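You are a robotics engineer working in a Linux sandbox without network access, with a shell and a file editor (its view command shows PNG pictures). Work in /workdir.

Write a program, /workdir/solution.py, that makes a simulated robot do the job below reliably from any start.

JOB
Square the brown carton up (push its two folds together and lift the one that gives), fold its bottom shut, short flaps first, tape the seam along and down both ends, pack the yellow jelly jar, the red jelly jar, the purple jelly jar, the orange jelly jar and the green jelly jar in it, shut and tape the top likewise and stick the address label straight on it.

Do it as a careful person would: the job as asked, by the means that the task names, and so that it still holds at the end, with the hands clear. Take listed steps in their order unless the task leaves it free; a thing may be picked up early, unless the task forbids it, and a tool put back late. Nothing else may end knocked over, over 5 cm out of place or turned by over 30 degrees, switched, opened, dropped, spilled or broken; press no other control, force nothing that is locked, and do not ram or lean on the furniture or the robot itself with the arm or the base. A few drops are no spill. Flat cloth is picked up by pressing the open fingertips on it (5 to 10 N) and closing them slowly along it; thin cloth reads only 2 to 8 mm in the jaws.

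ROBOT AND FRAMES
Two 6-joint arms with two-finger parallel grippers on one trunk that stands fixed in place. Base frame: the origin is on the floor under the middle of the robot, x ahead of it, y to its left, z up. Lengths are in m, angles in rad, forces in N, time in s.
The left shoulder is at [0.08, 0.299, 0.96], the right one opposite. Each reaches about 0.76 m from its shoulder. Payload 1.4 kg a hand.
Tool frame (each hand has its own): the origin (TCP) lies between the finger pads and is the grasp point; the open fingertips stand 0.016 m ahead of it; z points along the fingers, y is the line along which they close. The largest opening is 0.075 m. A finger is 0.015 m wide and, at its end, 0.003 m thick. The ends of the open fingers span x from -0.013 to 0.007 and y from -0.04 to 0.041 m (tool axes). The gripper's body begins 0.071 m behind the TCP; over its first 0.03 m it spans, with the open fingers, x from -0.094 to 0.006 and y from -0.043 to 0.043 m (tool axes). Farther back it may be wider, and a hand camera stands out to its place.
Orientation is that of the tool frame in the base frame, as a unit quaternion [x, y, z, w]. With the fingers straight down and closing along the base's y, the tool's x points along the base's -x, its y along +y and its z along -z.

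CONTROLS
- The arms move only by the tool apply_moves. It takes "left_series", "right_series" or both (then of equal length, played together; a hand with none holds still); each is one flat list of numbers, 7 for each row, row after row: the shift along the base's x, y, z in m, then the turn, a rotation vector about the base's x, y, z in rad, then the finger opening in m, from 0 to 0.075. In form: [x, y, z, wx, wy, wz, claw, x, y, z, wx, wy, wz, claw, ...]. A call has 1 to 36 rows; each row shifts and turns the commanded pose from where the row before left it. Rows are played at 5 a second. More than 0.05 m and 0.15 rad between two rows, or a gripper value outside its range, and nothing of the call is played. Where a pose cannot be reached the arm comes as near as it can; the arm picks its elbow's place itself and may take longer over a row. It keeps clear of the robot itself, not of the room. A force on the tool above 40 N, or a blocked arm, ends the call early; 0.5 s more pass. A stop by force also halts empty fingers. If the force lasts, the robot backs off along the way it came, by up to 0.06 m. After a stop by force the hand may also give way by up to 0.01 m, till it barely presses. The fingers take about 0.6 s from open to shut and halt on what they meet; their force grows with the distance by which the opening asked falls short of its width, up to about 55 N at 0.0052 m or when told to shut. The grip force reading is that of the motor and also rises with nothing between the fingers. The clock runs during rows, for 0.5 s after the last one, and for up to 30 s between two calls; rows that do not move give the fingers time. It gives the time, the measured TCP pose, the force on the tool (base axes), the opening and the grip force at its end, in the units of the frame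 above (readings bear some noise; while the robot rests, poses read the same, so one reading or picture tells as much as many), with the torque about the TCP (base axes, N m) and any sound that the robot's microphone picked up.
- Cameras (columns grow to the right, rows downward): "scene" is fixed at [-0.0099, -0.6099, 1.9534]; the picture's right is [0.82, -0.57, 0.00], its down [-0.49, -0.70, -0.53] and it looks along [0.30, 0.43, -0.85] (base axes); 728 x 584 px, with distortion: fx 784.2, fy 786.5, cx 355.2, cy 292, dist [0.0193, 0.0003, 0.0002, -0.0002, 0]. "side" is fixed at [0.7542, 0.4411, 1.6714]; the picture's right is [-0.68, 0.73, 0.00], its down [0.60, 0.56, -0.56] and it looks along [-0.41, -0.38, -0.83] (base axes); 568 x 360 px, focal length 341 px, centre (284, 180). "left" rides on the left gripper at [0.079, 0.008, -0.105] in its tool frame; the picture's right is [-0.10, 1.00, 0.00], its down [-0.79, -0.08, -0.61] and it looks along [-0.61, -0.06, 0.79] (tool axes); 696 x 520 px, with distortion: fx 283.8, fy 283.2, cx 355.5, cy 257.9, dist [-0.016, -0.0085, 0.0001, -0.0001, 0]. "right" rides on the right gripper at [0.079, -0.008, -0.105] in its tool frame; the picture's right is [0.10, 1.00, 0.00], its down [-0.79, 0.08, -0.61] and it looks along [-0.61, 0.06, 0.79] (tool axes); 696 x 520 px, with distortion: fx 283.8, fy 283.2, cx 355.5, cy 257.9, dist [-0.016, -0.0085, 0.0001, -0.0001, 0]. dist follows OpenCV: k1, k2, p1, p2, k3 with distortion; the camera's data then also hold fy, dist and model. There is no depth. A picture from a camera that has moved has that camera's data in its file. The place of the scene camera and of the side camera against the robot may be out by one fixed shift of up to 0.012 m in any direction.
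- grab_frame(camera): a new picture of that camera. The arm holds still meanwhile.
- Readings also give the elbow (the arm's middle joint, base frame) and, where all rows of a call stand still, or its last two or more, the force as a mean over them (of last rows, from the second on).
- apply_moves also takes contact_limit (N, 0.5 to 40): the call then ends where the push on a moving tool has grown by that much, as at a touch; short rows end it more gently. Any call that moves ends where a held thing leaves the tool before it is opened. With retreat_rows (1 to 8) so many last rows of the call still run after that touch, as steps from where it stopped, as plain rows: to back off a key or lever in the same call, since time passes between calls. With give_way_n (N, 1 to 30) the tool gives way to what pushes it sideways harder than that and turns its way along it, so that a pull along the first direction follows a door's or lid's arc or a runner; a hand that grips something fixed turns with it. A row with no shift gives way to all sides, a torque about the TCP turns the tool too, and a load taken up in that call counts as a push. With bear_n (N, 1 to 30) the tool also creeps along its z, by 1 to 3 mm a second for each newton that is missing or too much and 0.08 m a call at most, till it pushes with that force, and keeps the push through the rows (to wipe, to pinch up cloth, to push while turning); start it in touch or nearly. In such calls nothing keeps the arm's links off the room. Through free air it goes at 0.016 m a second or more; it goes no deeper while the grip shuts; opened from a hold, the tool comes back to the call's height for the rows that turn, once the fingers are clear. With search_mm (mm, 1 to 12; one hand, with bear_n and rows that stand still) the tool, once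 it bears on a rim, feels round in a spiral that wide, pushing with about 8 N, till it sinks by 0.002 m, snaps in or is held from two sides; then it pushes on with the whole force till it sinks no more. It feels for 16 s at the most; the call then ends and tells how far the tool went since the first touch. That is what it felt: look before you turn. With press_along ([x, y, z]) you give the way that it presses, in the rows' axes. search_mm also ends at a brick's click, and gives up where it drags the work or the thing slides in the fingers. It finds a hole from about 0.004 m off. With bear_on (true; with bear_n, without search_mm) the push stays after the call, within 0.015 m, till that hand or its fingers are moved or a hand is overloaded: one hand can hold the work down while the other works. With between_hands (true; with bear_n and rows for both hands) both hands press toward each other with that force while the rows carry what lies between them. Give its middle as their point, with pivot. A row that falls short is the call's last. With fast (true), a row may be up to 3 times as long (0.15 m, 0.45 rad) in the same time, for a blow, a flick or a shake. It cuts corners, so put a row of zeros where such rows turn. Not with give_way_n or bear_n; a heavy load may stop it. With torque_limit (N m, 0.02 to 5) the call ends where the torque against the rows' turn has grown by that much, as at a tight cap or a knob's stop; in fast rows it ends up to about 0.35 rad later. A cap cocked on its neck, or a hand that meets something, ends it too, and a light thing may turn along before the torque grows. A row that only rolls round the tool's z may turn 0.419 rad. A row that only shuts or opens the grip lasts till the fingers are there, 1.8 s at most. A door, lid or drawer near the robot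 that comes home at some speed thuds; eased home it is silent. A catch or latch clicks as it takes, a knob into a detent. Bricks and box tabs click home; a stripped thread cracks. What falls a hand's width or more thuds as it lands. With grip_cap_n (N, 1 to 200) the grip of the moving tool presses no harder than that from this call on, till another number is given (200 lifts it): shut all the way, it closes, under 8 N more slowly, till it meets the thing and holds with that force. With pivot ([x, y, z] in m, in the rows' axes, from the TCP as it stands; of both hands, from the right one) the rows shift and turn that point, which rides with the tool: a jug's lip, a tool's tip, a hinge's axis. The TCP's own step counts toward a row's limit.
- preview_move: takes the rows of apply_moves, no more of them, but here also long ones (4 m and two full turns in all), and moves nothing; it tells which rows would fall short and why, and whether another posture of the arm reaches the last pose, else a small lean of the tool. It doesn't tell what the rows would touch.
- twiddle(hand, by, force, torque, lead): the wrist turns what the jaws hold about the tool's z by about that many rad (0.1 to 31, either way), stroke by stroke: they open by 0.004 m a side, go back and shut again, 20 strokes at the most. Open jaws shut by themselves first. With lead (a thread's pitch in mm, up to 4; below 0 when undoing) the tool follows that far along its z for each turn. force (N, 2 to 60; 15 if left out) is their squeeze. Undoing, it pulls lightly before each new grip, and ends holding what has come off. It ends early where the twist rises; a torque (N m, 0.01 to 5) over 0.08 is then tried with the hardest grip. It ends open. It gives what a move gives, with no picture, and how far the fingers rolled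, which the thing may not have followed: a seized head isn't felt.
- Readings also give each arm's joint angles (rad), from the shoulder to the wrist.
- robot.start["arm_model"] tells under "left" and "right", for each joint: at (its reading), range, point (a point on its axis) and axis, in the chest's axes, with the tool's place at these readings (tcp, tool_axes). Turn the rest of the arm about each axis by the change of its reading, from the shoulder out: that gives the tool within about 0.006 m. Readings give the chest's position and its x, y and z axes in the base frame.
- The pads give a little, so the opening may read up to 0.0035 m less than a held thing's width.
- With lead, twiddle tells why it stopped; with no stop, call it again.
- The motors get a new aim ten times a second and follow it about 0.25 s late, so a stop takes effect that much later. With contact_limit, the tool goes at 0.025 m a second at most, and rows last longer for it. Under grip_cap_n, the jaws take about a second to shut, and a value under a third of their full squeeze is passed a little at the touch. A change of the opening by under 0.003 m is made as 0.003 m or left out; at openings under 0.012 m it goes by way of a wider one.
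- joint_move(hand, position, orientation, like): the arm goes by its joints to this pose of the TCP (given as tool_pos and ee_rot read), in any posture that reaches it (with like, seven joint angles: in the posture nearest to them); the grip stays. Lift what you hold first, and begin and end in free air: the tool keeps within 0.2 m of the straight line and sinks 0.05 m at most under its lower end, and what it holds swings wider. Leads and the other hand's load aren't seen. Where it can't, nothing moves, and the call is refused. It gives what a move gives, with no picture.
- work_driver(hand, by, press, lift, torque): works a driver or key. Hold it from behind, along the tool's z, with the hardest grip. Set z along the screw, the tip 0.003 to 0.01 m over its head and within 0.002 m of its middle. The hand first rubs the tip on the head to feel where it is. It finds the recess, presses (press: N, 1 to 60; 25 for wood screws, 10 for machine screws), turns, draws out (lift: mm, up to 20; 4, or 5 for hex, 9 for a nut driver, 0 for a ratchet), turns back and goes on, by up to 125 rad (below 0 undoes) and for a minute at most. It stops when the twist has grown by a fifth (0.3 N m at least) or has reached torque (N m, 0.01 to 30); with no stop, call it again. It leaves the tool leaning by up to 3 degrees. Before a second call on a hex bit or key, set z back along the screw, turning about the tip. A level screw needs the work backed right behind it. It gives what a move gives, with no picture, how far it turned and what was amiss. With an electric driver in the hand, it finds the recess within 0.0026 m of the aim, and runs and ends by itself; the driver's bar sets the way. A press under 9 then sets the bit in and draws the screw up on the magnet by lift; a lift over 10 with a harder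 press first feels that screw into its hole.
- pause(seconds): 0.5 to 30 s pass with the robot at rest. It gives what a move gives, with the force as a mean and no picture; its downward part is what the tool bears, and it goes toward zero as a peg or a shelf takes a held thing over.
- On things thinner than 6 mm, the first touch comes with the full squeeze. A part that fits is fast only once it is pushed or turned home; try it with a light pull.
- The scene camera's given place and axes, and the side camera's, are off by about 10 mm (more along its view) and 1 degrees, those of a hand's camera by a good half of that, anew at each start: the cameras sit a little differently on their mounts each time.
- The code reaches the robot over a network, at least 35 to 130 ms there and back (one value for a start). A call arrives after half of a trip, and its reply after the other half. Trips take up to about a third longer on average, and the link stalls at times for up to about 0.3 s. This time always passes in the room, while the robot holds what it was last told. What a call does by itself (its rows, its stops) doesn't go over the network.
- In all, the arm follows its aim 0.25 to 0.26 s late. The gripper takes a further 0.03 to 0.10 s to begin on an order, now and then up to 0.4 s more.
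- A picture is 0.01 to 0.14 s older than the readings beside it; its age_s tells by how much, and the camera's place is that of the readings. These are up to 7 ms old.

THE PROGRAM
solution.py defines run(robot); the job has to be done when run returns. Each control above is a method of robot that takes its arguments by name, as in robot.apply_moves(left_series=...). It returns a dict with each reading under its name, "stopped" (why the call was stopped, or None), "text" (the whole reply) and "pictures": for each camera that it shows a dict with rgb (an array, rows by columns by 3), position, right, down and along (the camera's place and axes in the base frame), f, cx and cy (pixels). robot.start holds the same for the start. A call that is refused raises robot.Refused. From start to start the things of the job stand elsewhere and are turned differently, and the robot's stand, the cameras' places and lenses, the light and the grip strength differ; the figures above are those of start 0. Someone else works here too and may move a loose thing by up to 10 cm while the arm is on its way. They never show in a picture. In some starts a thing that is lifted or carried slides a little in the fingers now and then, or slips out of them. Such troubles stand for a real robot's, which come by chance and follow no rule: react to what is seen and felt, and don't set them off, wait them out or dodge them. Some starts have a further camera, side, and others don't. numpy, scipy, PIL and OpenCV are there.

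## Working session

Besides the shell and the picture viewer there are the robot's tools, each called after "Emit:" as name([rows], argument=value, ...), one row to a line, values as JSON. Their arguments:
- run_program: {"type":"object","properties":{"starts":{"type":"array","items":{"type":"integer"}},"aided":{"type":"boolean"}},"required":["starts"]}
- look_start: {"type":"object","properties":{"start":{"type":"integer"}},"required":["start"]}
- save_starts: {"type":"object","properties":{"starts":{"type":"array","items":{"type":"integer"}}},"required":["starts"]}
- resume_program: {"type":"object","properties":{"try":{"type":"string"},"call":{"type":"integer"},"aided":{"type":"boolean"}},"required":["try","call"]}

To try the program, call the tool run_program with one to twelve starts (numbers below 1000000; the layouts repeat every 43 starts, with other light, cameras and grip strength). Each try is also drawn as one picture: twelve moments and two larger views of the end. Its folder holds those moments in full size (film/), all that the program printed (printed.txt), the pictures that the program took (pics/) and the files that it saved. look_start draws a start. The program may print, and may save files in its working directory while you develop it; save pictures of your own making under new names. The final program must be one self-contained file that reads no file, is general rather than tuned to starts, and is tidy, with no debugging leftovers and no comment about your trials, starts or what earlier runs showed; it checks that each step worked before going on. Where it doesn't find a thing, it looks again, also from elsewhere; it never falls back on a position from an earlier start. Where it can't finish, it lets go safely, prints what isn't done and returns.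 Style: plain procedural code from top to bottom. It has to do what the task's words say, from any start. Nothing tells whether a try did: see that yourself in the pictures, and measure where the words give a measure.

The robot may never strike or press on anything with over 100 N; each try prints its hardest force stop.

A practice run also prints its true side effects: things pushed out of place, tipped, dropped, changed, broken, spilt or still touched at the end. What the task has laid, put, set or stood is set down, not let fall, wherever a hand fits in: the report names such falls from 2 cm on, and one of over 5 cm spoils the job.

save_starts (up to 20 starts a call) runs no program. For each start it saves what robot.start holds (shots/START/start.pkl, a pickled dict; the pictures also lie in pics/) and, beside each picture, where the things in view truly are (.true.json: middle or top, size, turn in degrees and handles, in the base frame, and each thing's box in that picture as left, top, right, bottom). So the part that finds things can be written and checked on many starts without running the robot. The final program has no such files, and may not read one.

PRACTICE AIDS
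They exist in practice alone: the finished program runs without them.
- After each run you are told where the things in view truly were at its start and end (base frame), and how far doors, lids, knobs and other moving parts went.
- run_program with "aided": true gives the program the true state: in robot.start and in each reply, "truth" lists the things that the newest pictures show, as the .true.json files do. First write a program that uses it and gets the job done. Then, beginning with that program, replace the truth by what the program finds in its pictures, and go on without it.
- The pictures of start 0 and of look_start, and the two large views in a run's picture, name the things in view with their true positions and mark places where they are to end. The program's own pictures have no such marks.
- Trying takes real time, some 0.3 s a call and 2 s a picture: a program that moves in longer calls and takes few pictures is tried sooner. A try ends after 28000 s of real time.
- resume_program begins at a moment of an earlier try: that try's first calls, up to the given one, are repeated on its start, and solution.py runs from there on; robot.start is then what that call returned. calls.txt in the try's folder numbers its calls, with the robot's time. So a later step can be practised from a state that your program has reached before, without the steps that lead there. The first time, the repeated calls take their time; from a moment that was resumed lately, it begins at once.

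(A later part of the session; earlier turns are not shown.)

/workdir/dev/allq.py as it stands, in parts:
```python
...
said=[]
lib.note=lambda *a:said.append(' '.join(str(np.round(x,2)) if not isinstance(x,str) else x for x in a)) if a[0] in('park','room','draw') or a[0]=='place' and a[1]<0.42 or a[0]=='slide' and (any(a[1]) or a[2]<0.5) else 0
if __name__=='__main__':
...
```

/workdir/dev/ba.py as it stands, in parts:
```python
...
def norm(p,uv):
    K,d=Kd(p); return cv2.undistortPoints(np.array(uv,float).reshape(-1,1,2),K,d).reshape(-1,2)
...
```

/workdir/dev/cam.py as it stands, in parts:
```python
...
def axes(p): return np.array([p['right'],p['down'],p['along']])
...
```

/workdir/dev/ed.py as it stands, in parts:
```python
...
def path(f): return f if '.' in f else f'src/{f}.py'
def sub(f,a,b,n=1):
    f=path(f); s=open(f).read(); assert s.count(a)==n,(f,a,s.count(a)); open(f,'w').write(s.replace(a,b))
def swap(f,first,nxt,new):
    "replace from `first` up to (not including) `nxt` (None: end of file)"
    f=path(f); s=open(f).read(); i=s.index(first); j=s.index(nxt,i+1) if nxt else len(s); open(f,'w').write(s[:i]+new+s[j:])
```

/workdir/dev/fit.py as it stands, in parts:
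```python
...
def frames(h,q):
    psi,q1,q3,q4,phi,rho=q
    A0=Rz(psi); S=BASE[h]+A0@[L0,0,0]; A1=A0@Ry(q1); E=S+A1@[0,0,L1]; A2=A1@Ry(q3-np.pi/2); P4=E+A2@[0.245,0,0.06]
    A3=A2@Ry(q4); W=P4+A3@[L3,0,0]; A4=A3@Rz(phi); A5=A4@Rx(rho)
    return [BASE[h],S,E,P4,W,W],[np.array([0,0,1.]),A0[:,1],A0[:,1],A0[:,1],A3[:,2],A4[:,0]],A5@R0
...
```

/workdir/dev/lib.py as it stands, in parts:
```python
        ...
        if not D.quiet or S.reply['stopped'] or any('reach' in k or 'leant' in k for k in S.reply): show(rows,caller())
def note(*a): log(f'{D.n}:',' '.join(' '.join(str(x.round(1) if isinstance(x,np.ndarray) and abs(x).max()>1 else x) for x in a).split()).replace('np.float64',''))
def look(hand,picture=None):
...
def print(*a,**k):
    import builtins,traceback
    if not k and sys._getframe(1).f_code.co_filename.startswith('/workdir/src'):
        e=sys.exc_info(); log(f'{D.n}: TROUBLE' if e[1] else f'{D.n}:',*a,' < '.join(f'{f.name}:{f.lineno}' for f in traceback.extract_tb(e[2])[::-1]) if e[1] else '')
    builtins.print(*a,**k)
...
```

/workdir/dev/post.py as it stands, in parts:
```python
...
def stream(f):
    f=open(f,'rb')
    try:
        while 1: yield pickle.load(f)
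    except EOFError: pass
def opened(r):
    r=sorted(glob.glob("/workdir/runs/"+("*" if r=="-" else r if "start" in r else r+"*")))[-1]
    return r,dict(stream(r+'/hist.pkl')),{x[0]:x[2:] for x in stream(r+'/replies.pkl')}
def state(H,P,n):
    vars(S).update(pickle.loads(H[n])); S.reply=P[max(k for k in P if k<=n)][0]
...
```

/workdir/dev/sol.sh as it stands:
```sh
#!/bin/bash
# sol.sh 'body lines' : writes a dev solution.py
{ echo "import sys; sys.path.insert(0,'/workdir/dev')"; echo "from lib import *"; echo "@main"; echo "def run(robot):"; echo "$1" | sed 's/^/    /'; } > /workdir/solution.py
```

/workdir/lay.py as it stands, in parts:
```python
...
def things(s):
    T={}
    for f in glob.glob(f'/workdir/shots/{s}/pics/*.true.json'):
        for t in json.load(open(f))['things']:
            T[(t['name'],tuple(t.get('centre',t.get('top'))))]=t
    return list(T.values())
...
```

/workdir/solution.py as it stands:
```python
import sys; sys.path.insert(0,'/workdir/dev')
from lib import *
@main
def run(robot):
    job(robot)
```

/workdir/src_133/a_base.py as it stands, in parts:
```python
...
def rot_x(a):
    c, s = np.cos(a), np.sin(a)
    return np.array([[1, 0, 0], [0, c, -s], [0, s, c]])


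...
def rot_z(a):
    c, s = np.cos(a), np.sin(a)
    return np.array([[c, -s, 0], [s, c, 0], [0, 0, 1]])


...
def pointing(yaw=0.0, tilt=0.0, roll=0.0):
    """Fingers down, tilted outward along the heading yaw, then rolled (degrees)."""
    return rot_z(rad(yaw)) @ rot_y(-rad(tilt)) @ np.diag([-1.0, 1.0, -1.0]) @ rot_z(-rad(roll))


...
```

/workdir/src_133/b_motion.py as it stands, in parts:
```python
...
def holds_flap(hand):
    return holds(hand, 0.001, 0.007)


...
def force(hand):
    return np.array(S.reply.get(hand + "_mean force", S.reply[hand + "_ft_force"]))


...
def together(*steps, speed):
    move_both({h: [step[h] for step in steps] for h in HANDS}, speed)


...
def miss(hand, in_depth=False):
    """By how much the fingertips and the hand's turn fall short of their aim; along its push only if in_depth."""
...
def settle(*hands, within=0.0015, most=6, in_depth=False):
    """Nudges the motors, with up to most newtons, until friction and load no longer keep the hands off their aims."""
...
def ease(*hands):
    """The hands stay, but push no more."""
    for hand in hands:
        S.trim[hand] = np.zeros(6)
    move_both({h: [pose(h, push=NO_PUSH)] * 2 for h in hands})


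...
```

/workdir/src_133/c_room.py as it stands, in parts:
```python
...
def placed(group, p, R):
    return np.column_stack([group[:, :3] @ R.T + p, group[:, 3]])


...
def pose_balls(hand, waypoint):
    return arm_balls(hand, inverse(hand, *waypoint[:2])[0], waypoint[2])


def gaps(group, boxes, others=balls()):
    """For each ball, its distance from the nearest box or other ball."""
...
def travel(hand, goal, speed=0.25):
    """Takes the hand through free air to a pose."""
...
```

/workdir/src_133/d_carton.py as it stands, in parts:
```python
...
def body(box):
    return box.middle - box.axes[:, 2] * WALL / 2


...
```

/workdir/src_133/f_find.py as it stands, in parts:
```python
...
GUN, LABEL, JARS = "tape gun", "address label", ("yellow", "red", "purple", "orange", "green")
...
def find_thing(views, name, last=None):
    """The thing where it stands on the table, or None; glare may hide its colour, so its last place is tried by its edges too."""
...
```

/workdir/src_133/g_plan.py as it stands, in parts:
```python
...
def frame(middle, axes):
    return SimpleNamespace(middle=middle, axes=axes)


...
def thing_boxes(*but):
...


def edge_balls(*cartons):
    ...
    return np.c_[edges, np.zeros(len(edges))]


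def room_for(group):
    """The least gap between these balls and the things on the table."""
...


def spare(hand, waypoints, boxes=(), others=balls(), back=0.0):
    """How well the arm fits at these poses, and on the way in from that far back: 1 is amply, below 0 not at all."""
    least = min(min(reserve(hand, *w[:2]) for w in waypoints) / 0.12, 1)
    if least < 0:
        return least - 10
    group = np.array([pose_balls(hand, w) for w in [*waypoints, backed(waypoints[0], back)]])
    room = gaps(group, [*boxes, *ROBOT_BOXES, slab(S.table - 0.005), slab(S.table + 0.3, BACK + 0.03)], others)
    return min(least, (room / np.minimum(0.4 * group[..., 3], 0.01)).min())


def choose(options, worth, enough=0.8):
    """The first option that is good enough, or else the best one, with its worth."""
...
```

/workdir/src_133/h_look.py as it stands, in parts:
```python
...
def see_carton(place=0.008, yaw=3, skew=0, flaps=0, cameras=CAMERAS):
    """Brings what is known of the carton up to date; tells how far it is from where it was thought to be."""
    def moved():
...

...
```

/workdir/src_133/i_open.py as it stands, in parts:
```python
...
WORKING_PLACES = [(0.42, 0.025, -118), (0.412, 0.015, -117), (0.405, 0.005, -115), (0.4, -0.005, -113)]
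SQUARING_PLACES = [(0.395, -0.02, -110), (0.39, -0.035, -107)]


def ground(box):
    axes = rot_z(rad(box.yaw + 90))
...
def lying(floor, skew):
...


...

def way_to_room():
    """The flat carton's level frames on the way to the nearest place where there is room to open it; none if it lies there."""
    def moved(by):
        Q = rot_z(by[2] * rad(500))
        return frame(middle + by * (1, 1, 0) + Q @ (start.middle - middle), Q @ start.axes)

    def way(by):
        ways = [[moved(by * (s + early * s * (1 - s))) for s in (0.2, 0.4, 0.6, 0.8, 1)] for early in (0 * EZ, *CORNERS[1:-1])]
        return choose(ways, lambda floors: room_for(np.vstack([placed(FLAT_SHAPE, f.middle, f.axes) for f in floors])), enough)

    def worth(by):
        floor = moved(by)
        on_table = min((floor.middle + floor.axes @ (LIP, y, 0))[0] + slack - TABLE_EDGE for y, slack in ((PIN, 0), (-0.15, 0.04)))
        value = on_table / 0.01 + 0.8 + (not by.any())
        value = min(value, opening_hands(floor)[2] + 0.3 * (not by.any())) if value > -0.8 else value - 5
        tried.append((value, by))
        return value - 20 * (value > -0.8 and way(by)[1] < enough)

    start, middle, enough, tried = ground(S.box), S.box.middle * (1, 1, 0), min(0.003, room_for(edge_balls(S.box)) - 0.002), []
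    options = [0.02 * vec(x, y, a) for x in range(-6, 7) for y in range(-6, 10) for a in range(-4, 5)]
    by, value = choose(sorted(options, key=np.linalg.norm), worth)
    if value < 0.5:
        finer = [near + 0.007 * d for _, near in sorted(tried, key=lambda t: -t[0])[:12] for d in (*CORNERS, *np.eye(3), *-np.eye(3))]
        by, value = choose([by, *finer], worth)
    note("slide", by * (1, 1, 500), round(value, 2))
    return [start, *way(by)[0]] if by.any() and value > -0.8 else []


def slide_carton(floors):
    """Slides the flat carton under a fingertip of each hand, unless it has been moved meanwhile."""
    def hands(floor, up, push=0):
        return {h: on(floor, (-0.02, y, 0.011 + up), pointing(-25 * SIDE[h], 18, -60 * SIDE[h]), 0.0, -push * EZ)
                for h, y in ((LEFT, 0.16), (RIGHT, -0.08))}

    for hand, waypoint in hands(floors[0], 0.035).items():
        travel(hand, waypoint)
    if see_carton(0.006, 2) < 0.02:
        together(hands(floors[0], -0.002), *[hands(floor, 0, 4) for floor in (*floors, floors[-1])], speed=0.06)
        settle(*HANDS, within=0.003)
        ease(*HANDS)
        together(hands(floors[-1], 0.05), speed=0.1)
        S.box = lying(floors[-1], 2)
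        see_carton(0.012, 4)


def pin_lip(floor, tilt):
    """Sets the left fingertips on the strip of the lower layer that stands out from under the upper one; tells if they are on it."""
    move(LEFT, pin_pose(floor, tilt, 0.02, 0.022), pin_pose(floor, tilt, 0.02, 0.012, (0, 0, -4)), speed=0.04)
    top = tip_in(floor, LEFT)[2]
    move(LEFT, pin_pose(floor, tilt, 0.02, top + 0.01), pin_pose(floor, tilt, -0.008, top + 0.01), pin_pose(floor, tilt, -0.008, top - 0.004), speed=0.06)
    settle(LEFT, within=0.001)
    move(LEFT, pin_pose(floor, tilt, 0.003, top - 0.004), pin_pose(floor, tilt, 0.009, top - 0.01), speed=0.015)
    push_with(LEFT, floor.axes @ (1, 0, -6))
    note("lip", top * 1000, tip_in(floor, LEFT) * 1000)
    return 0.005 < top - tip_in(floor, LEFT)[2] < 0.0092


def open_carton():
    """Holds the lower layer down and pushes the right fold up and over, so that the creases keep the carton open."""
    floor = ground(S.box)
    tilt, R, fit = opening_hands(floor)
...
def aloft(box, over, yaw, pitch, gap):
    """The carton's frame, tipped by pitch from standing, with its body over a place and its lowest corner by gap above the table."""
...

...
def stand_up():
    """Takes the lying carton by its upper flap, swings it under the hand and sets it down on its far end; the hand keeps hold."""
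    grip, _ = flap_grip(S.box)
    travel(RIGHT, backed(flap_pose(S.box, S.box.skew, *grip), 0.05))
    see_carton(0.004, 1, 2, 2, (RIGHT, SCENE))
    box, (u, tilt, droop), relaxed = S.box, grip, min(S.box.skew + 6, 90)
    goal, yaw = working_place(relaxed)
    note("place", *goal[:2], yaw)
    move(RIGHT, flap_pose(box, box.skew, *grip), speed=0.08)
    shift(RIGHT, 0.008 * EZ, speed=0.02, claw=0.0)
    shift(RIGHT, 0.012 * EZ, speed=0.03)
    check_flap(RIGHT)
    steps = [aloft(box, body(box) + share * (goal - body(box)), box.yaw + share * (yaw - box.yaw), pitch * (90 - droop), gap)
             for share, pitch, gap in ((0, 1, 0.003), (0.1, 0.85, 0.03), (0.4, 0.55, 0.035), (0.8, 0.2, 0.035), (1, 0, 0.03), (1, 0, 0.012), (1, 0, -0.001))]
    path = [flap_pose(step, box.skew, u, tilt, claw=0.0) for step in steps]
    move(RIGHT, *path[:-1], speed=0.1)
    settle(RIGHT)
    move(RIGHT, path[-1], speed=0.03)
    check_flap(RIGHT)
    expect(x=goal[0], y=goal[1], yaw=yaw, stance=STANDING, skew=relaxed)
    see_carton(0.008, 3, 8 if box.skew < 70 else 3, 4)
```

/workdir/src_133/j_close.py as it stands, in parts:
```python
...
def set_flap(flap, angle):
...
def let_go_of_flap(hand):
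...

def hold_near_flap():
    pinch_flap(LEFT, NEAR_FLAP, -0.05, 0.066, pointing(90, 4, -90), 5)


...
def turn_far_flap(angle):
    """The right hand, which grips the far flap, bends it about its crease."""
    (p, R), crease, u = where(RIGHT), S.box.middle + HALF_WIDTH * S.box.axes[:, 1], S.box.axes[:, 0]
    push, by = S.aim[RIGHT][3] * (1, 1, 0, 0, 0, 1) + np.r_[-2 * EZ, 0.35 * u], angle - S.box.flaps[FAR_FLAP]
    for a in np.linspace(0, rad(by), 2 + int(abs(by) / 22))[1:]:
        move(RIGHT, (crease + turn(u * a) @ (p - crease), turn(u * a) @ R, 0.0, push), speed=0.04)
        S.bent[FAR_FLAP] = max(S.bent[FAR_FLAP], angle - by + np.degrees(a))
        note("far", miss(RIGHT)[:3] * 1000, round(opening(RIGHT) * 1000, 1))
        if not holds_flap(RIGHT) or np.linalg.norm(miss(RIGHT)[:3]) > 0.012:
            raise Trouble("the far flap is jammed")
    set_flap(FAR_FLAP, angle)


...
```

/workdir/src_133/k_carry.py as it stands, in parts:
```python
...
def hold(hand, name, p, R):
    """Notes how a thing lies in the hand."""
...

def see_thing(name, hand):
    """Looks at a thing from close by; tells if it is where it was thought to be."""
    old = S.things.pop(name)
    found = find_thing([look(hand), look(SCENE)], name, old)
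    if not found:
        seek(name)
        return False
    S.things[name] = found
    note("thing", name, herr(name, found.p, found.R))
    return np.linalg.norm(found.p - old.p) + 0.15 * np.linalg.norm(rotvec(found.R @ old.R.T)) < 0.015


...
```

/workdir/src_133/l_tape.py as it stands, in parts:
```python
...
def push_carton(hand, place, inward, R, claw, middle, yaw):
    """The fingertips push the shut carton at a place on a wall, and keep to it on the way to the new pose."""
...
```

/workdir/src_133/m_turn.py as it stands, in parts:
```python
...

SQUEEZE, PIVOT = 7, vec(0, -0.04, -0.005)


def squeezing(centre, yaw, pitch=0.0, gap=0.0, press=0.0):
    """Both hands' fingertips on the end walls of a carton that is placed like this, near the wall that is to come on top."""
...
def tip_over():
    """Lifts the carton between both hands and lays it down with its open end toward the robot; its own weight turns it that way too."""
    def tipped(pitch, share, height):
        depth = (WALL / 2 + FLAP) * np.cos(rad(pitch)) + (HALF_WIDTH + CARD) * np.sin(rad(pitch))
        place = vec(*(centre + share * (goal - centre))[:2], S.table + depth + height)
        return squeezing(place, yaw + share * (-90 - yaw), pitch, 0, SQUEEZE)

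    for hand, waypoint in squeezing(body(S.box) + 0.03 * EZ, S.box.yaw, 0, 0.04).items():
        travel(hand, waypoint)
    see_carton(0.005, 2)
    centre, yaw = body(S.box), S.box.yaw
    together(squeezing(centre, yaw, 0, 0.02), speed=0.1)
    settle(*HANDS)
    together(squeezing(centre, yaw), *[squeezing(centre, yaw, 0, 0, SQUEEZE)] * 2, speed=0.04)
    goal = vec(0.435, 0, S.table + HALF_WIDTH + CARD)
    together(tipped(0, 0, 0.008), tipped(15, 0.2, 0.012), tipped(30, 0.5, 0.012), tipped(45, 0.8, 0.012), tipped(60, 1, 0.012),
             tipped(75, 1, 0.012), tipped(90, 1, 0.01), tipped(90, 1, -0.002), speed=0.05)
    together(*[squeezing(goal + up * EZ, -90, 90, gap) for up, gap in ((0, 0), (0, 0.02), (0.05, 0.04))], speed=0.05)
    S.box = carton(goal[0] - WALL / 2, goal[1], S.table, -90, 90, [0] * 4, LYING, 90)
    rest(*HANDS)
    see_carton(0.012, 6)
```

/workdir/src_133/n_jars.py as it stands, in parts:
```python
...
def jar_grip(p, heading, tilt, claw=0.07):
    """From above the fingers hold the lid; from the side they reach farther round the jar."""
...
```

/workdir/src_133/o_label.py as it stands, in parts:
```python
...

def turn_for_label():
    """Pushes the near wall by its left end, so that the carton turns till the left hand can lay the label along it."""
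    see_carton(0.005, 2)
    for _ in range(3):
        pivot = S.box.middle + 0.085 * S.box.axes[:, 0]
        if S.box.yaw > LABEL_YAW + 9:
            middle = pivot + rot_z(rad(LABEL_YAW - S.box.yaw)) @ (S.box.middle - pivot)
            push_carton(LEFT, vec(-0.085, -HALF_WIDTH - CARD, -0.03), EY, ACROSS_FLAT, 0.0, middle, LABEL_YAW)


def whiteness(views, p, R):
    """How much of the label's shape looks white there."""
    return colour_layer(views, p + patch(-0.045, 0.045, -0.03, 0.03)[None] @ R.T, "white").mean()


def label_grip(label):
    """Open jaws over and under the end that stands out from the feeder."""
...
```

```bash
cd /workdir; cat > /tmp/t.py <<'E'
import sys; sys.path.insert(0,'/workdir/dev')
from post import *
import re
for r in sorted(glob.glob('/workdir/runs/130*')+glob.glob('/workdir/runs/133*')):
    try: H=dict(stream(r+'/hist.pkl')); P={x[0]:x[2:] for x in stream(r+'/replies.pkl')}
    except Exception as e: continue
    out=[]
    ks=sorted(P)
    for i,n in enumerate(ks[:-3]):
        if len(P[n])>1 and P[n][1]=='travel' and P[ks[i+1]][1]=='fold' and n in H:
            state(H,P,n)
            if S.box.stance!=STANDING or S.box.flaps[1]>15 or S.box.flaps[0]<30 or not holds_flap(LEFT): continue
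            o={''.join(w[0] for w in t['name'].split()[2:4]):t['now'] for t in S.reply.get('truth',[]) if 'now' in t}
            k='t' if S.box.under>45 else 'b'
            out.append(f"{n}{k} f{o.get('f'+k)} b{o.get('b'+k)} rw{o.get('rw')} seen{S.box.flaps[2:].round()}")
    print(r[-12:],*out[:3],sep=' | ')
E
python3 /tmp/t.py; grep -c "a flap did not fold" runs/12[6-9]*/log.txt runs/13*/log.txt 2>/dev/null | grep -v ":0"
```

```text
/130_start53 | 128b f-7.9 b-4.0 rw80.3 seen[-5. -4.] | 558t f-4.4 b-5.2 rw88.5 seen[-3. -4.]
/130_start56 | 623t f0.6 b-9.5 rw88.1 seen[-4.  0.]
/130_start61 | 138b f-8.3 b-3.1 rw80.5 seen[-11.  -1.] | 553t f0.3 b-7.6 rw88.5 seen[-5.  1.]
/130_start74 | 141b f-7.5 b-0.1 rw80.7 seen[-5. -1.] | 575t f0.4 b-6.5 rw88.8 seen[-5. -2.]
/130_start75 | 131b f-8.4 b0.1 rw82.3 seen[-6. -1.] | 568t f0.3 b-6.5 rw88.7 seen[0. 0.]
/130_start76 | 178b f-7.6 b-1.6 rw81.5 seen[-7. -2.] | 601t f0.4 b-7.4 rw89.1 seen[-6.  0.]
/130_start79 | 149b f-6.7 b-2.5 rw81.8 seen[-4. -4.] | 599t f0.3 b-7.7 rw87.9 seen[-7.  0.]
/130_start80 | 134b f-5.8 b-1.5 rw82.0 seen[-8.  3.] | 582t f0.1 b-6.5 rw88.6 seen[-3.  1.]
/130_start82 | 145b f-8.0 b-4.1 rw80.7 seen[ 4. -4.] | 620t f1.0 b-7.1 rw89.3 seen[-5.  2.]
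/130_start83
/130_start84 | 152b f-7.4 b0.9 rw81.4 seen[-2. -0.] | 588t f0.9 b-7.8 rw89.1 seen[-3. -0.]
/130_start85 | 148b f-8.4 b-3.3 rw80.8 seen[-8. -4.] | 619t f0.5 b-8.5 rw88.2 seen[-4.  0.]
133_start105 | 176b f-8.0 b-1.7 rw80.9 seen[-6. -4.] | 612t f-4.8 b-5.1 rw88.4 seen[-4. -5.]
133_start109 | 318b f-9.4 b-3.4 rw80.5 seen[-5.  0.] | 770t f-1.2 b-7.7 rw87.5 seen[-7. -1.]
133_start115 | 171b f-9.1 b-1.1 rw79.7 seen[-9. -1.] | 674t f3.1 b-7.4 rw89.0 seen[-7.  3.] | 734t f3.3 b-9.1 rw89.1 seen[-7.  3.]
133_start120 | 597t f0.6 b-6.3 rw88.6 seen[-5.  0.]
133_start121 | 197b f-4.0 b-0.8 rw84.7 seen[ 0. -5.] | 666t f0.0 b-6.4 rw88.2 seen[-3. -0.]
133_start124 | 116b f-8.3 b-0.1 rw80.6 seen[-8. -1.] | 575t f-0.6 b-8.9 rw89.0 seen[-9. -1.]
133_start126 | 154b f-7.4 b0.7 rw80.7 seen[-4. -1.] | 598t f0.5 b-5.4 rw88.0 seen[-5.  1.]
/133_start86 | 131b f-8.6 b-2.6 rw80.4 seen[-7. -4.] | 560t f0.0 b-5.9 rw88.0 seen[-5.  0.]
/133_start87 | 187b f-7.6 b-2.5 rw80.8 seen[-6. -4.] | 628t f0.4 b-7.2 rw88.4 seen[-6.  0.]
/133_start88 | 111b f-8.2 b0.2 rw81.0 seen[-5. -1.] | 559t f1.0 b-6.9 rw88.5 seen[-2. -0.]
/133_start89 | 130b f-8.3 b-2.4 rw80.7 seen[-7. -4.] | 562t f0.1 b-6.2 rw88.3 seen[-6.  0.]
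/133_start95
runs/129_start76/log.txt:1
runs/133_start115/log.txt:8
```

```bash
cd /workdir; cat > /tmp/t.py <<'E'
import sys; sys.path.insert(0,'/workdir/dev')
from post import *
r,H,P=opened('133_start95'); state(H,P,54)
p=S.things['yellow'].p; print(p,S.things[LABEL].p)
out=np.degrees(np.arctan2(*(p - ARM_BASE[LEFT])[1::-1]))
for tilt in range(32,64,4):
    print(tilt,[(a,round(spare(LEFT,[jar_grip(p,out+a,tilt)],thing_boxes('yellow')+S.box.boxes,back=0.05),1)) for a in (-60,-40,-30,-20,0,20,30,40,60)])
g=pose_balls(LEFT,jar_grip(p,out,48)); print((gaps(g,thing_boxes('yellow'))*1000).round())
E
python3 /tmp/t.py | sed 's/np.float64//g'; sed -n 80,140p src/f_find.py
```

```text
[0.707 0.26  0.734] [0.503 0.278 0.809]
32 [(-60, (-14.7)), (-40, (-12.9)), (-30, (-12.2)), (-20, (-11.8)), (0, (-11.4)), (20, (-11.8)), (30, (-12.2)), (40, (-12.9)), (60, (-14.7))]
36 [(-60, (-14.2)), (-40, (-12.1)), (-30, (-11.3)), (-20, (-10.8)), (0, (-10.3)), (20, (-10.8)), (30, (-11.3)), (40, (-12.1)), (60, (-14.2))]
40 [(-60, (-13.7)), (-40, (-11.3)), (-30, (-10.4)), (-20, (-6.1)), (0, (-3.8)), (20, (-5.4)), (30, (-10.4)), (40, (-11.3)), (60, (-13.7))]
44 [(-60, (-13.3)), (-40, (-10.5)), (-30, (-6.5)), (-20, (-5.4)), (0, (-3.1)), (20, (-4.7)), (30, (-5.7)), (40, (-10.5)), (60, (-13.3))]
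48 [(-60, (-12.8)), (-40, (-7.4)), (-30, (-6.2)), (-20, (-4.7)), (0, (-3.8)), (20, (-3.9)), (30, (-5.1)), (40, (-6.6)), (60, (-12.8))]
52 [(-60, (-12.4)), (-40, (-7.1)), (-30, (-5.8)), (-20, (-4.6)), (0, (-4.9)), (20, (-4.0)), (30, (-4.6)), (40, (-6.2)), (60, (-12.4))]
56 [(-60, (-11.9)), (-40, (-6.7)), (-30, (-5.3)), (-20, (-4.6)), (0, (-4.9)), (20, (-3.9)), (30, (-4.2)), (40, (-5.8)), (60, (-11.9))]
60 [(-60, (-11.5)), (-40, (-6.3)), (-30, (-4.9)), (-20, (-4.5)), (0, (-4.8)), (20, (-3.8)), (30, (-3.7)), (40, (-5.3)), (60, (-11.5))]
[289. 261. 243. 236. 256. 222. 193. 164. 123. 123. 166. 145.  66.  62.  96.  92. 128. 124.  69.  71.  83.  95.  34.   6. -37. -37. 117. 103. 113. 123.  88. 104. 122.  73. 100. 129. 123. 109. 119.
 129.  95. 111. 129.  82. 108. 137.]
                    np.arange(-70, 71, 2), (0.01, 0.01, 0.002, 3), [(0.006 * d, 0) for d in (EX, -EX, EY, -EY)])


def thing(name, p, R):
    overhang = [(0 * EZ, np.eye(3), LABEL_HALF + 0.003)] * (name == LABEL)
    return SimpleNamespace(p=p, R=R, boxes=boxes_at(p, R, KINDS[name].boxes + overhang))


def thing_outline(name, p, R):
    points, ways, boxes = outline_at(p, R, KINDS[name].edges, KINDS[name].boxes)
    return points, ways, boxes + (S.box.boxes if S.box and S.box.skew > 10 else [])


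def lid_bonus(views, name, p):
    """A little for a lid at this place that has the jar's colour; much below zero if it has another jar's colour or place."""
    if room_round(p, thing_boxes(name)) < -0.02:
        return -1
    shares = {jar: colour_layer(views, (p + ring(0, 0, 0, 0.018) + JAR_HEIGHT * EZ)[None], jar).mean() for jar in JARS}
    lead = shares.pop(name) - max(shares.values())
    return min(0.15 * lead, 1.5 * (lead + 0.1))


def find_thing(views, name, last=None):
    """The thing where it stands on the table, or None; glare may hide its colour, so its last place is tried by its edges too."""
    sort, near = KINDS[name], last and last.p
    points = window(near, S.table + sort.layer)
    layers = [colour_layer(views, points, what) if what in COLOURS else edge_layer(views, points) for what in sort.patterns]
    vacant = gaps(np.dstack([points[..., :2], points[..., 2] * 0 + S.table + 0.03, points[..., 2] * 0]), thing_boxes(name)) > 0.004
    pattern = [np.vstack(rows) for rows in sort.patterns.values()]
    peaks = best_matches([layer * vacant * (points[..., 0] < BACK + 0.05) for layer in layers], points, pattern, sort.yaws, 30)

    def fit(p, yaw, rough):
        x, score = fit_edges(views, lambda v: thing_outline(name, v[:3], rot_z(rad(v[3]))), [*p[:2], S.table + sort.height, yaw], sort.spread)
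        return score + 0.5 * (rough - 0.4) + (name in JARS and lid_bonus(views, name, x[:3])), x[:3], x[3], rough

    fits = [fit(peak[:2], *peak[2:]) for peak in peaks[:5]] + ([fit(last.p, yaw_of(last.R), 0.35)] if last else [])
    if not last and max(f[0] for f in fits) < 0.7:
        fits += [fit(peak[:2], *peak[2:]) for peak in peaks[5:]]
    _, p, yaw, rough = best = max(fits, key=lambda f: f[0])
    score, p, yaw, _ = max([best] + [fit(p + rot_z(rad(yaw)) @ by, yaw + a, rough) for by, a in sort.nudges], key=lambda f: f[0])
    note(name, round(score, 2), round(rough, 2))
    return thing(name, p, rot_z(rad(yaw))) if score - 0.5 * max(rough - 0.4, 0) > 0.45 else None


def carton_outline(box):
    return *box_edges(box.boxes), box.boxes


def numbers(box):
    return vec(*box.middle[:2], box.table, box.yaw, box.skew, *box.flaps)


def remade(box, x):
    return carton(*x[:5], x[5:], box.stance, box.under)


def fit_carton(views, box, spread):
    x, score = fit_edges(views, lambda v: carton_outline(remade(box, v)), numbers(box), spread)
    return remade(box, x), score
```

```bash
cd /workdir; cat dev/ed.py; cat > /tmp/e.py <<'E'
import sys; sys.path.insert(0,'/workdir/dev')
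from ed import *
sub('o_label','''def whiteness(''','''def make_room_for_label():
    """Pushes the carton to the right while the left hand would meet it on taking the label."""
    for _ in range(3):
        room = gaps(pose_balls(LEFT, label_grip(S.things[LABEL])), S.box.boxes).min()
        if room < 0.008:
            note("room", room)
            middle = S.box.middle + min(0.022 - room, 0.04) * S.box.axes[:, 1]
            push_carton(LEFT, vec(-0.01, -HALF_WIDTH - CARD, -0.04), EY, pointing(90, 30), 0.06, middle, S.box.yaw)


def whiteness(''')
sub('p_job','''        turn_for_label()
''','''        turn_for_label()
        make_room_for_label()
''')
sub('g_plan','''def spare(''','''def room_on_way(frames):
    """The least room that the carton has when it is carried through these frames."""
    shape = placed(edge_balls(S.box), -S.box.middle @ S.box.axes, S.box.axes.T)
    return room_for(np.vstack([placed(shape, base.middle, base.axes) for base in frames]))


def spare(''')
sub('i_open','''    steps = [aloft(box, body(box) + share * (goal - body(box)), box.yaw + share * (yaw - box.yaw), pitch * (90 - droop), gap)
             for share, pitch, gap in ((0, 1, 0.003), (0.1, 0.85, 0.03), (0.4, 0.55, 0.035), (0.8, 0.2, 0.035), (1, 0, 0.03), (1, 0, 0.012), (1, 0, -0.001))]
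''','''    steps, _ = choose([swing(aside * vec(-0.4, -1, 0)) for aside in (0, 0.02, 0.04, 0.06)], lambda steps: room_on_way(steps[1:5]), 0.025)
    note("swing", _)
''')
sub('i_open','''the hand keeps hold."""
    grip, _''','''the hand keeps hold."""
    def swing(aside):
        return [aloft(box, body(box) + share * (goal - body(box)) + away * aside, box.yaw + share * (yaw - box.yaw), pitch * (90 - droop), gap)
                for share, away, pitch, gap in SWING]

    grip, _''')
sub('i_open','''SQUARING_PLACES = [(0.395, -0.02, -110), (0.39, -0.035, -107)]
''','''SQUARING_PLACES = [(0.395, -0.02, -110), (0.39, -0.035, -107)]
# Standing the carton up: the shares of the way, of a detour and of the tilt, and the gap under it.
SWING = [(0, 0, 1, 0.003), (0.1, 0.5, 0.85, 0.03), (0.4, 1, 0.55, 0.035), (0.8, 1, 0.2, 0.035), (1, 1, 0, 0.03), (1, 0, 0, 0.012), (1, 0, 0, -0.001)]
''')
sub('m_turn','''    def tipped(pitch, share, height):
        depth = (WALL / 2 + FLAP) * np.cos(rad(pitch)) + (HALF_WIDTH + CARD) * np.sin(rad(pitch))
        place = vec(*(centre + share * (goal - centre))[:2], S.table + depth + height)
        return squeezing(place, yaw + share * (-90 - yaw), pitch, 0, SQUEEZE)
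''','''    def way_to(goal):
        for pitch, share, height in TIPPING:
            depth = (WALL / 2 + FLAP) * np.cos(rad(pitch)) + (HALF_WIDTH + CARD) * np.sin(rad(pitch))
            yield vec(*(centre + share * (goal - centre))[:2], S.table + depth + height), yaw + share * (-90 - yaw), pitch

    def room(goal):
        tipped = [(place, rot_z(rad(yaw)) @ rot_x(-rad(pitch))) for place, yaw, pitch in way_to(goal) if pitch > 20]
        return room_on_way([frame(place + axes[:, 2] * WALL / 2, axes) for place, axes in tipped])
''')
sub('m_turn','''    goal = vec(0.435, 0, S.table + HALF_WIDTH + CARD)
    together(tipped(0, 0, 0.008), tipped(15, 0.2, 0.012), tipped(30, 0.5, 0.012), tipped(45, 0.8, 0.012), tipped(60, 1, 0.012),
             tipped(75, 1, 0.012), tipped(90, 1, 0.01), tipped(90, 1, -0.002), speed=0.05)
''','''    goal, _ = choose([vec(x, y, S.table + HALF_WIDTH + CARD) for x, y in LYING_PLACES], room, 0.015)
    note("tip", *goal[:2], _)
    together(*[squeezing(*step, 0, SQUEEZE) for step in way_to(goal)], speed=0.05)
''')
sub('m_turn','''SQUEEZE, PIVOT = 7, vec(0, -0.04, -0.005)
''','''SQUEEZE, PIVOT, LYING_PLACES = 7, vec(0, -0.04, -0.005), [(0.435, 0), (0.43, -0.02), (0.425, -0.04)]
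# The carton's pitch, the share of its way, and the gap under it.
TIPPING = [(0, 0, 0.008), (15, 0.2, 0.012), (30, 0.5, 0.012), (45, 0.8, 0.012), (60, 1, 0.012), (75, 1, 0.012), (90, 1, 0.01), (90, 1, -0.002)]
''')
sub('j_close','''    hold_near_flap()
    let_go_of_flap(RIGHT)
''','''    """The far flap is left leaning outward, or its end would catch the right flap's corner."""
    hold_near_flap()
    if S.box.flaps[FAR_FLAP] > -3:
        turn_far_flap(-14 - 0.8 * max(S.box.flaps[FAR_FLAP], 0))
        set_flap(FAR_FLAP, -3)
    let_go_of_flap(RIGHT)
''')
sub('j_close','np.r_[-2 * EZ, 0.35 * u]','np.r_[-2 * EZ, 0.35 * np.sign(angle) * u]')
sub('i_open','''    def way(by):
        ways = [[moved(by * (s + early * s * (1 - s))) for s in (0.2, 0.4, 0.6, 0.8, 1)] for early in (0 * EZ, *CORNERS[1:-1])]
        return choose(ways, lambda floors: room_for(np.vstack([placed(FLAT_SHAPE, f.middle, f.axes) for f in floors])), enough)
''','''    def way(by, detours, ample):
        ways = [[moved(by * s + s * (1 - s) * detour) for s in (0.2, 0.4, 0.6, 0.8, 1)] for detour in detours]
        return choose(ways, lambda floors: room_for(np.vstack([placed(FLAT_SHAPE, f.middle, f.axes) for f in floors[:-1]])), ample)
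''')
sub('i_open','''(value > -0.8 and way(by)[1] < enough)''','''(value > -0.8 and way(by, by * EARLY, enough)[1] < enough)''')
sub('i_open','''    return [start, *way(by)[0]] if by.any() and value > -0.8 else []
''','''    if not by.any() or value <= -0.8:
        return []
    detours = [*(by * EARLY), *(vec(x * by[0], y, a) for x in (0, 1, -1) for y in DETOURS for a in DETOURS)]
    floors, room = way(by, detours, 0.015)
    note("way", round(room, 3), round(way(by, by * EARLY, enough)[1], 3))
    return [start, *floors]
''')
sub('i_open','''def way_to_room():''','''EARLY, DETOURS = np.vstack([0 * EZ, CORNERS[1:-1]]), (0, 0.05, -0.05, 0.1, -0.1)


def way_to_room():''')
swap('i_open','def slide_carton','def pin_lip','''def slide_carton(floors):
    """Slides the flat carton under a fingertip of each hand, unless it has been moved meanwhile; it stops where the carton sticks."""
    def hands(floor, up, push=0, coming_from=None):
        waypoints = {}
        for hand, y in ((LEFT, 0.16), (RIGHT, -0.08)):
            tip = vec(-0.02, y, 0.011 + up)
            came = tip - (coming_from.middle + coming_from.axes @ tip - floor.middle) @ floor.axes if coming_from else 0 * EZ
            drag = 0.5 * came / max(np.linalg.norm(came), 0.005)
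            waypoints[hand] = on(floor, tip, pointing(-25 * SIDE[hand], 18, -60 * SIDE[hand]), 0.0, push * (drag - EZ))
        return waypoints

    for hand, waypoint in hands(floors[0], 0.035).items():
        travel(hand, waypoint)
    if see_carton(0.006, 2) > 0.02:
        return
    together(hands(floors[0], -0.002), hands(floors[0], 0, 4), speed=0.06)
    for last, floor in zip(floors, floors[1:]):
        together(*[hands(floor, 0, 4, last)] * 2, speed=0.06)
        note("leg", *[(miss(h)[:2] * 1000).round() for h in HANDS], [force(h)[2].round() for h in HANDS])
        if max(map(off_aim, HANDS)) > 0.02:
            break
    else:
        together(hands(floor, 0, 4), speed=0.06)
        settle(*HANDS, within=0.003, most=3)
    ease(*HANDS)
    together(hands(floor, 0.05), speed=0.1)
    S.box = lying(floor, 2)
    if see_carton(0.012, 4) > 0.02:
        see_things(GUN, LABEL)


''')
sub('k_carry','''def see_thing(name, hand):''','''def see_things(*names):
    """Brings their places up to date from the last pictures, where those show them."""
    for name in names:
        old = S.things.pop(name)
        S.things[name] = find_thing(S.views, name, old) or old


def see_thing(name, hand):''')
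E
python3 /tmp/e.py; grep -n "^CORNERS" src/*.py; sed -i "s/if a\[0\] in('park','room','draw')/if a[0] in('park','room','draw','way') or a[0]=='swing' and a[1]<0.025 or a[0]=='tip' and (a[2] or a[3]<0.015)/" dev/allq.py; dev/sol.sh "job(robot)"; python3 dev/allq.py 1 29 23 34 9 21 35 36 11 19 2>&1 | cut -c1-420
```

```text
import os; os.chdir('/workdir')
def path(f): return f if '.' in f else f'src/{f}.py'
def sub(f,a,b,n=1):
    f=path(f); s=open(f).read(); assert s.count(a)==n,(f,a,s.count(a)); open(f,'w').write(s.replace(a,b))
def swap(f,first,nxt,new):
    "replace from `first` up to (not including) `nxt` (None: end of file)"
    f=path(f); s=open(f).read(); i=s.index(first); j=s.index(nxt,i+1) if nxt else len(s); open(f,'w').write(s[:i]+new+s[j:])
src/e_see.py:60:CORNERS = np.array([(a, b, c) for a in (-1, 1) for b in (-1, 1) for c in (-1, 1)], float)
1 park purple left 0 [0.44 0.31 0.73] 1; park yellow left 0 [0.47 0.41 0.73] 0.76; slide [  0.     0.04 -30.  ] 1.0; way 0.02 0.01; park red left 20 [0.47 0.41 0.73] 0.79; room -0.01; room -0.01  approach.l[r-0.11] take_jar.l[r-0.11 B-15] stand_jar.l[T-3] open_carton.r[O-23] look_from.l[r-0.06] take_jar.r[r-0.05 B-15] 2s
29 park red left 0 [0.47 0.33 0.73] 1; park yellow left 0 [0.37 0.31 0.73] 1; slide [  0.   0. -10.] 0.84; way 0.02 0.02; draw; tip 0.42 -0.04 0.02; place 0.4 -0.0 -113; park green right 24 [ 0.47 -0.63  0.73] 0.79; room; room -0.02; room -0.01  approach.l[r-0.07] take_jar.l[r-0.08 B-15] stand_jar.l[T-3] open_carton.r[O-13] stand_up.r[r-0.12] hover.l[B-9] look_from.l[r-0.18] take_jar.r[r-0.06 B-15] stand_jar.r[T-3] p
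23 slide [ 0.04 -0.01 10.  ] 0.1; way 0.02 0.0; slide [0. 0. 0.] 0.4; swing 0.02; room  open_carton.r[r-0.07 O-13] approach.r[r-0.08] take_jar.l[r-0.05 B-15] take_jar.r[r-0.09 B-15] 11s
34 slide [ 0.09  0.08 20.  ] 1.0; way 0.01 0.0; park yellow left 24 [0.47 0.21 0.73] 1  open_carton.r[O-17] approach.l[r-0.09] take_jar.l[r-0.10 B-15] stand_jar.l[T-3] 5s
9 park yellow left 52 [0.4  0.33 0.73] 1; slide [ 0.   -0.02  0.  ] 1.0; way 0.02 0.02; draw; room  approach.l[r-0.04] take_jar.l[r-0.06 B-16] stand_jar.l[T-3] open_carton.r[O-10] 1s
21 park red left 0 [0.47 0.31 0.73] 1; park purple left 0 [0.37 0.31 0.73] 1; park yellow right 44 [ 0.42 -0.38  0.73] 1; slide [  0.     0.04 -20.  ] 1.0; way 0.04 0.04; place 0.41 0.02 -117; park orange right 28 [ 0.47 -0.6   0.73] 1; room; room  approach.l[r-0.07] take_jar.l[r-0.08 B-15] stand_jar.l[T-3] approach.r[r-0.04] take_jar.r[r-0.06 B-17] stand_jar.r[T-3] open_carton.r[O-12] stand_up.r[r-0.07] look_from.l[
35 park purple left 0 [0.4  0.31 0.73] 1; park red left 0 [0.47 0.39 0.73] 1; park yellow right 56 [ 0.37 -0.62  0.73] 0.16; slide [0.06 0.   0.  ] 0.89; way 0.04 0.04; park green right 32 [ 0.47 -0.64  0.73] 1; room 0.01  approach.l[r-0.10] take_jar.l[r-0.10 B-15] stand_jar.l[T-3] approach.r[r-0.10] take_jar.r[r-0.10 B-15] stand_jar.r[T-3] open_carton.r[O-10] 2s
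36 park yellow left 0 [0.42 0.31 0.73] 1; slide [0.02 0.04 0.  ] 0.93; way 0.04 0.04; park green right 20 [ 0.47 -0.6   0.73] 1  approach.l[r-0.06] take_jar.l[r-0.08 B-15] stand_jar.l[T-3] open_carton.r[O-11] take_jar.r[r-0.04 B-15] stand_jar.r[T-3] 1s
11 park yellow left 0 [0.47 0.31 0.73] 1; park red left 0 [0.37 0.31 0.73] 1; slide [  0.     0.06 -40.  ] 1.0; way 0.02 0.01  approach.l[r-0.07] take_jar.l[r-0.08 B-15] stand_jar.l[T-3] open_carton.r[O-16] stand_up.r[r-0.06] take_jar.r[r-0.05 B-15] 3s
19 park red left 0 [0.47 0.41 0.73] 0.95; park yellow left 0 [0.37 0.41 0.73] 0.81; slide [  0.02   0.   -10.  ] 0.9; way 0.05 0.05; draw; room; room  approach.l[r-0.11] take_jar.l[r-0.11 B-15] stand_jar.l[T-3] open_carton.r[O-18] stand_up.r[r-0.08] look_from.l[r-0.09] push_carton.l[r-0.06] 1s
```

```bash
cd /workdir; (OFF=1 python3 dev/allq.py $(seq 0 2 42) > /tmp/a0.txt 2>&1 &  OFF=1 python3 dev/allq.py $(seq 1 2 42) > /tmp/a1.txt 2>&1; wait); cat /tmp/a0.txt /tmp/a1.txt | sort -n | grep -c .; grep FAIL /tmp/a?.txt | cut -c1-400; cat /tmp/a0.txt /tmp/a1.txt | sort -n | sed -E 's/(approach|take_jar|stand_jar|open_carton)\.[lr]\[[^]]*\] ?//g; s/park [^;]*; //g' | cut -c1-250; python3 dev/dry.py | tail -3
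```

```text
43
0 park yellow left 0 [0.4  0.31 0.73] 1  1s
1 slide [  0.     0.04 -30.  ] 1.0; way 0.02 0.01; room -0.01; room -0.01  turn_far_flap.r[r-0.05] look_from.l[r-0.06] 2s
2 park purple left 52 [0.47 0.23 0.73] 1  1s
3 park yellow left 0 [0.47 0.31 0.73] 1  hover.l[B-2] 1s
4 slide [  0.02   0.04 -20.  ] 0.88; way 0.03 0.03  1s
5 slide [ 0.02  0.08 10.  ] 1.0; way 0.02 0.0  turn_far_flap.r[r-0.04] 3s
6 park yellow left 0 [0.37 0.33 0.73] 1  1s
7 slide [  0.     0.06 -20.  ] 1.0; way 0.03 0.02; park red left 24 [0.47 0.31 0.73] 0.71  3s
8 park yellow left 0 [0.44 0.31 0.73] 1  turn_far_flap.r[r-0.04] hover.l[B-2] 1s
9 slide [ 0.   -0.02  0.  ] 1.0; way 0.02 0.02; draw; room  1s
10 slide [  0.02   0.   -10.  ] 1.0; way 0.02 0.01  1s
11 slide [  0.     0.06 -40.  ] 1.0; way 0.02 0.01  stand_up.r[r-0.06] turn_far_flap.r[r-0.05] 3s
12 slide [  0.02   0.02 -10.  ] 0.83; way 0.02 0.01  1s
13 room  stand_up.r[r-0.09] hover.l[B-1] 1s
14 slide [-0.02  0.02 10.  ] 0.98; way 0.02 0.0  1s
15 slide [  0.02   0.06 -10.  ] 1.0; way 0.02 0.02; park purple left 28 [0.47 0.47 0.73] 1  2s
16 slide [ -0.02   0.02 -20.  ] 0.95; way 0.02 0.02  take_label.l[r-0.08 B-9] 1s
17 slide [0.02 0.   0.  ] 1.0; way 0.05 0.05  1s
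18 park red left 0 [0.4  0.31 0.73] 1  1s
19 slide [  0.02   0.   -10.  ] 0.9; way 0.05 0.05; draw; room; room  stand_up.r[r-0.08] <lambda>.r[r-0.04] look_from.l[r-0.09] push_carton.l[r-0.06] 1s
20 park yellow left 40 [0.47 0.31 0.73] 0.75  hover.l[B-2] 1s
21 slide [  0.     0.04 -20.  ] 1.0; way 0.04 0.04; place 0.41 0.02 -117; room; room  stand_up.r[r-0.07] turn_far_flap.r[r-0.05] look_from.l[r-0.08] push_carton.l[r-0.05] 2s
22 slide [-0.02  0.02  0.  ] 1.0; way 0.02 0.01  <lambda>.r[r-0.05] 1s
23 slide [ 0.04  0.   10.  ] -0.02; way 0.02 0.0; slide [0. 0. 0.] 0.28; swing 0.02; room  slide_carton.l[O-8] 11s
24 slide [ 0.02  0.   20.  ] 1.0; way 0.04 0.04  1s
25 park purple left 28 [0.47 0.42 0.73] 1  1s
26 slide [0.02 0.02 0.  ] 0.9; way 0.02 0.02; park green right 20 [ 0.47 -0.57  0.73] 0.79  1s
27 slide [ -0.04   0.   -40.  ] 1.0; way 0.02 0.0  3s
28 room  stand_up.r[r-0.09] turn_far_flap.r[r-0.04] hover.l[B-1] 1s
29 slide [  0.   0. -10.] 0.84; way 0.02 0.02; draw; tip 0.42 -0.04 0.02; place 0.4 -0.0 -113; room; room -0.02; room -0.01  stand_up.r[r-0.12] turn_far_flap.r[r-0.04] <lambda>.r[r-0.06] hover.l[B-9] look_from.l[r-0.18] push_carton.l[B-6] 1s
30 park red left 0 [0.4  0.4  0.73] 1  1s
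31 slide [  0.     0.02 -30.  ] 0.92; way 0.02 0.01  turn_far_flap.r[r-0.04] 2s
32 slide [  0.02   0.02 -10.  ] 1.0; way 0.05 0.05  1s
33 park red left 0 [0.47 0.36 0.73] 0.77  hover.l[B-2] 1s
34 slide [ 0.09  0.08 20.  ] 1.0; way 0.01 0.0; park yellow left 24 [0.47 0.21 0.73] 0.91  5s
35 slide [0.06 0.   0.  ] 0.89; way 0.04 0.04; room 0.01  turn_far_flap.r[r-0.05] 2s
36 slide [0.02 0.04 0.  ] 0.93; way 0.04 0.04; park green right 20 [ 0.47 -0.6   0.73] 1  1s
37 park purple left 20 [0.47 0.48 0.73] 0.78  1s
38   1s
39 slide [-0.04  0.    0.  ] 0.93; way 0.03 0.03  1s
40 slide [ -0.02   0.   -10.  ] 0.85; way 0.05 0.05  1s
41 park yellow left 20 [0.47 0.38 0.73] 0.77  1s
42 slide [ -0.02   0.12 -20.  ] 1.0; way -0.01 -0.01; park green right 20 [ 0.47 -0.5   0.73] 1  turn_far_flap.r[r-0.05] 6s
end 0 905
travel.l[r0.04 ] travel.r[r0.04 ] together.l[r0.11 ] together.r[r0.04 R-0 ] stand_up.r[r0.10 ] fold.r[r0.04 ] close.l[O-17 B-15] turn_far_flap.r[r0.04 ] let_go_of_flap.r[r0.11 ] let_go_of_flap.l[r0.10 ] close.r[r0.12 O-17 B-15] roll.r[O-5 ] roll.l[O-5 ] lift_off.l[r0.14 ] hand_over.r[O-17 ] hand_over.l[O-17 ] set_down.r[B-14] take_jar.l[r0.13 ] pack_jar.l[r0.04 ] set_down.l[B-14] take_jar.r[r0.04 ] pack_jar.r[r0.04 ] take_label.l[B-3]
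```

```bash
cd /workdir; dev/sol.sh "job(robot)"; cp -r src src_134; rm -rf src_130; cat solution.py | head -12
```

```text
import sys; sys.path.insert(0,'/workdir/dev')
from lib import *
@main
def run(robot):
    job(robot)
```

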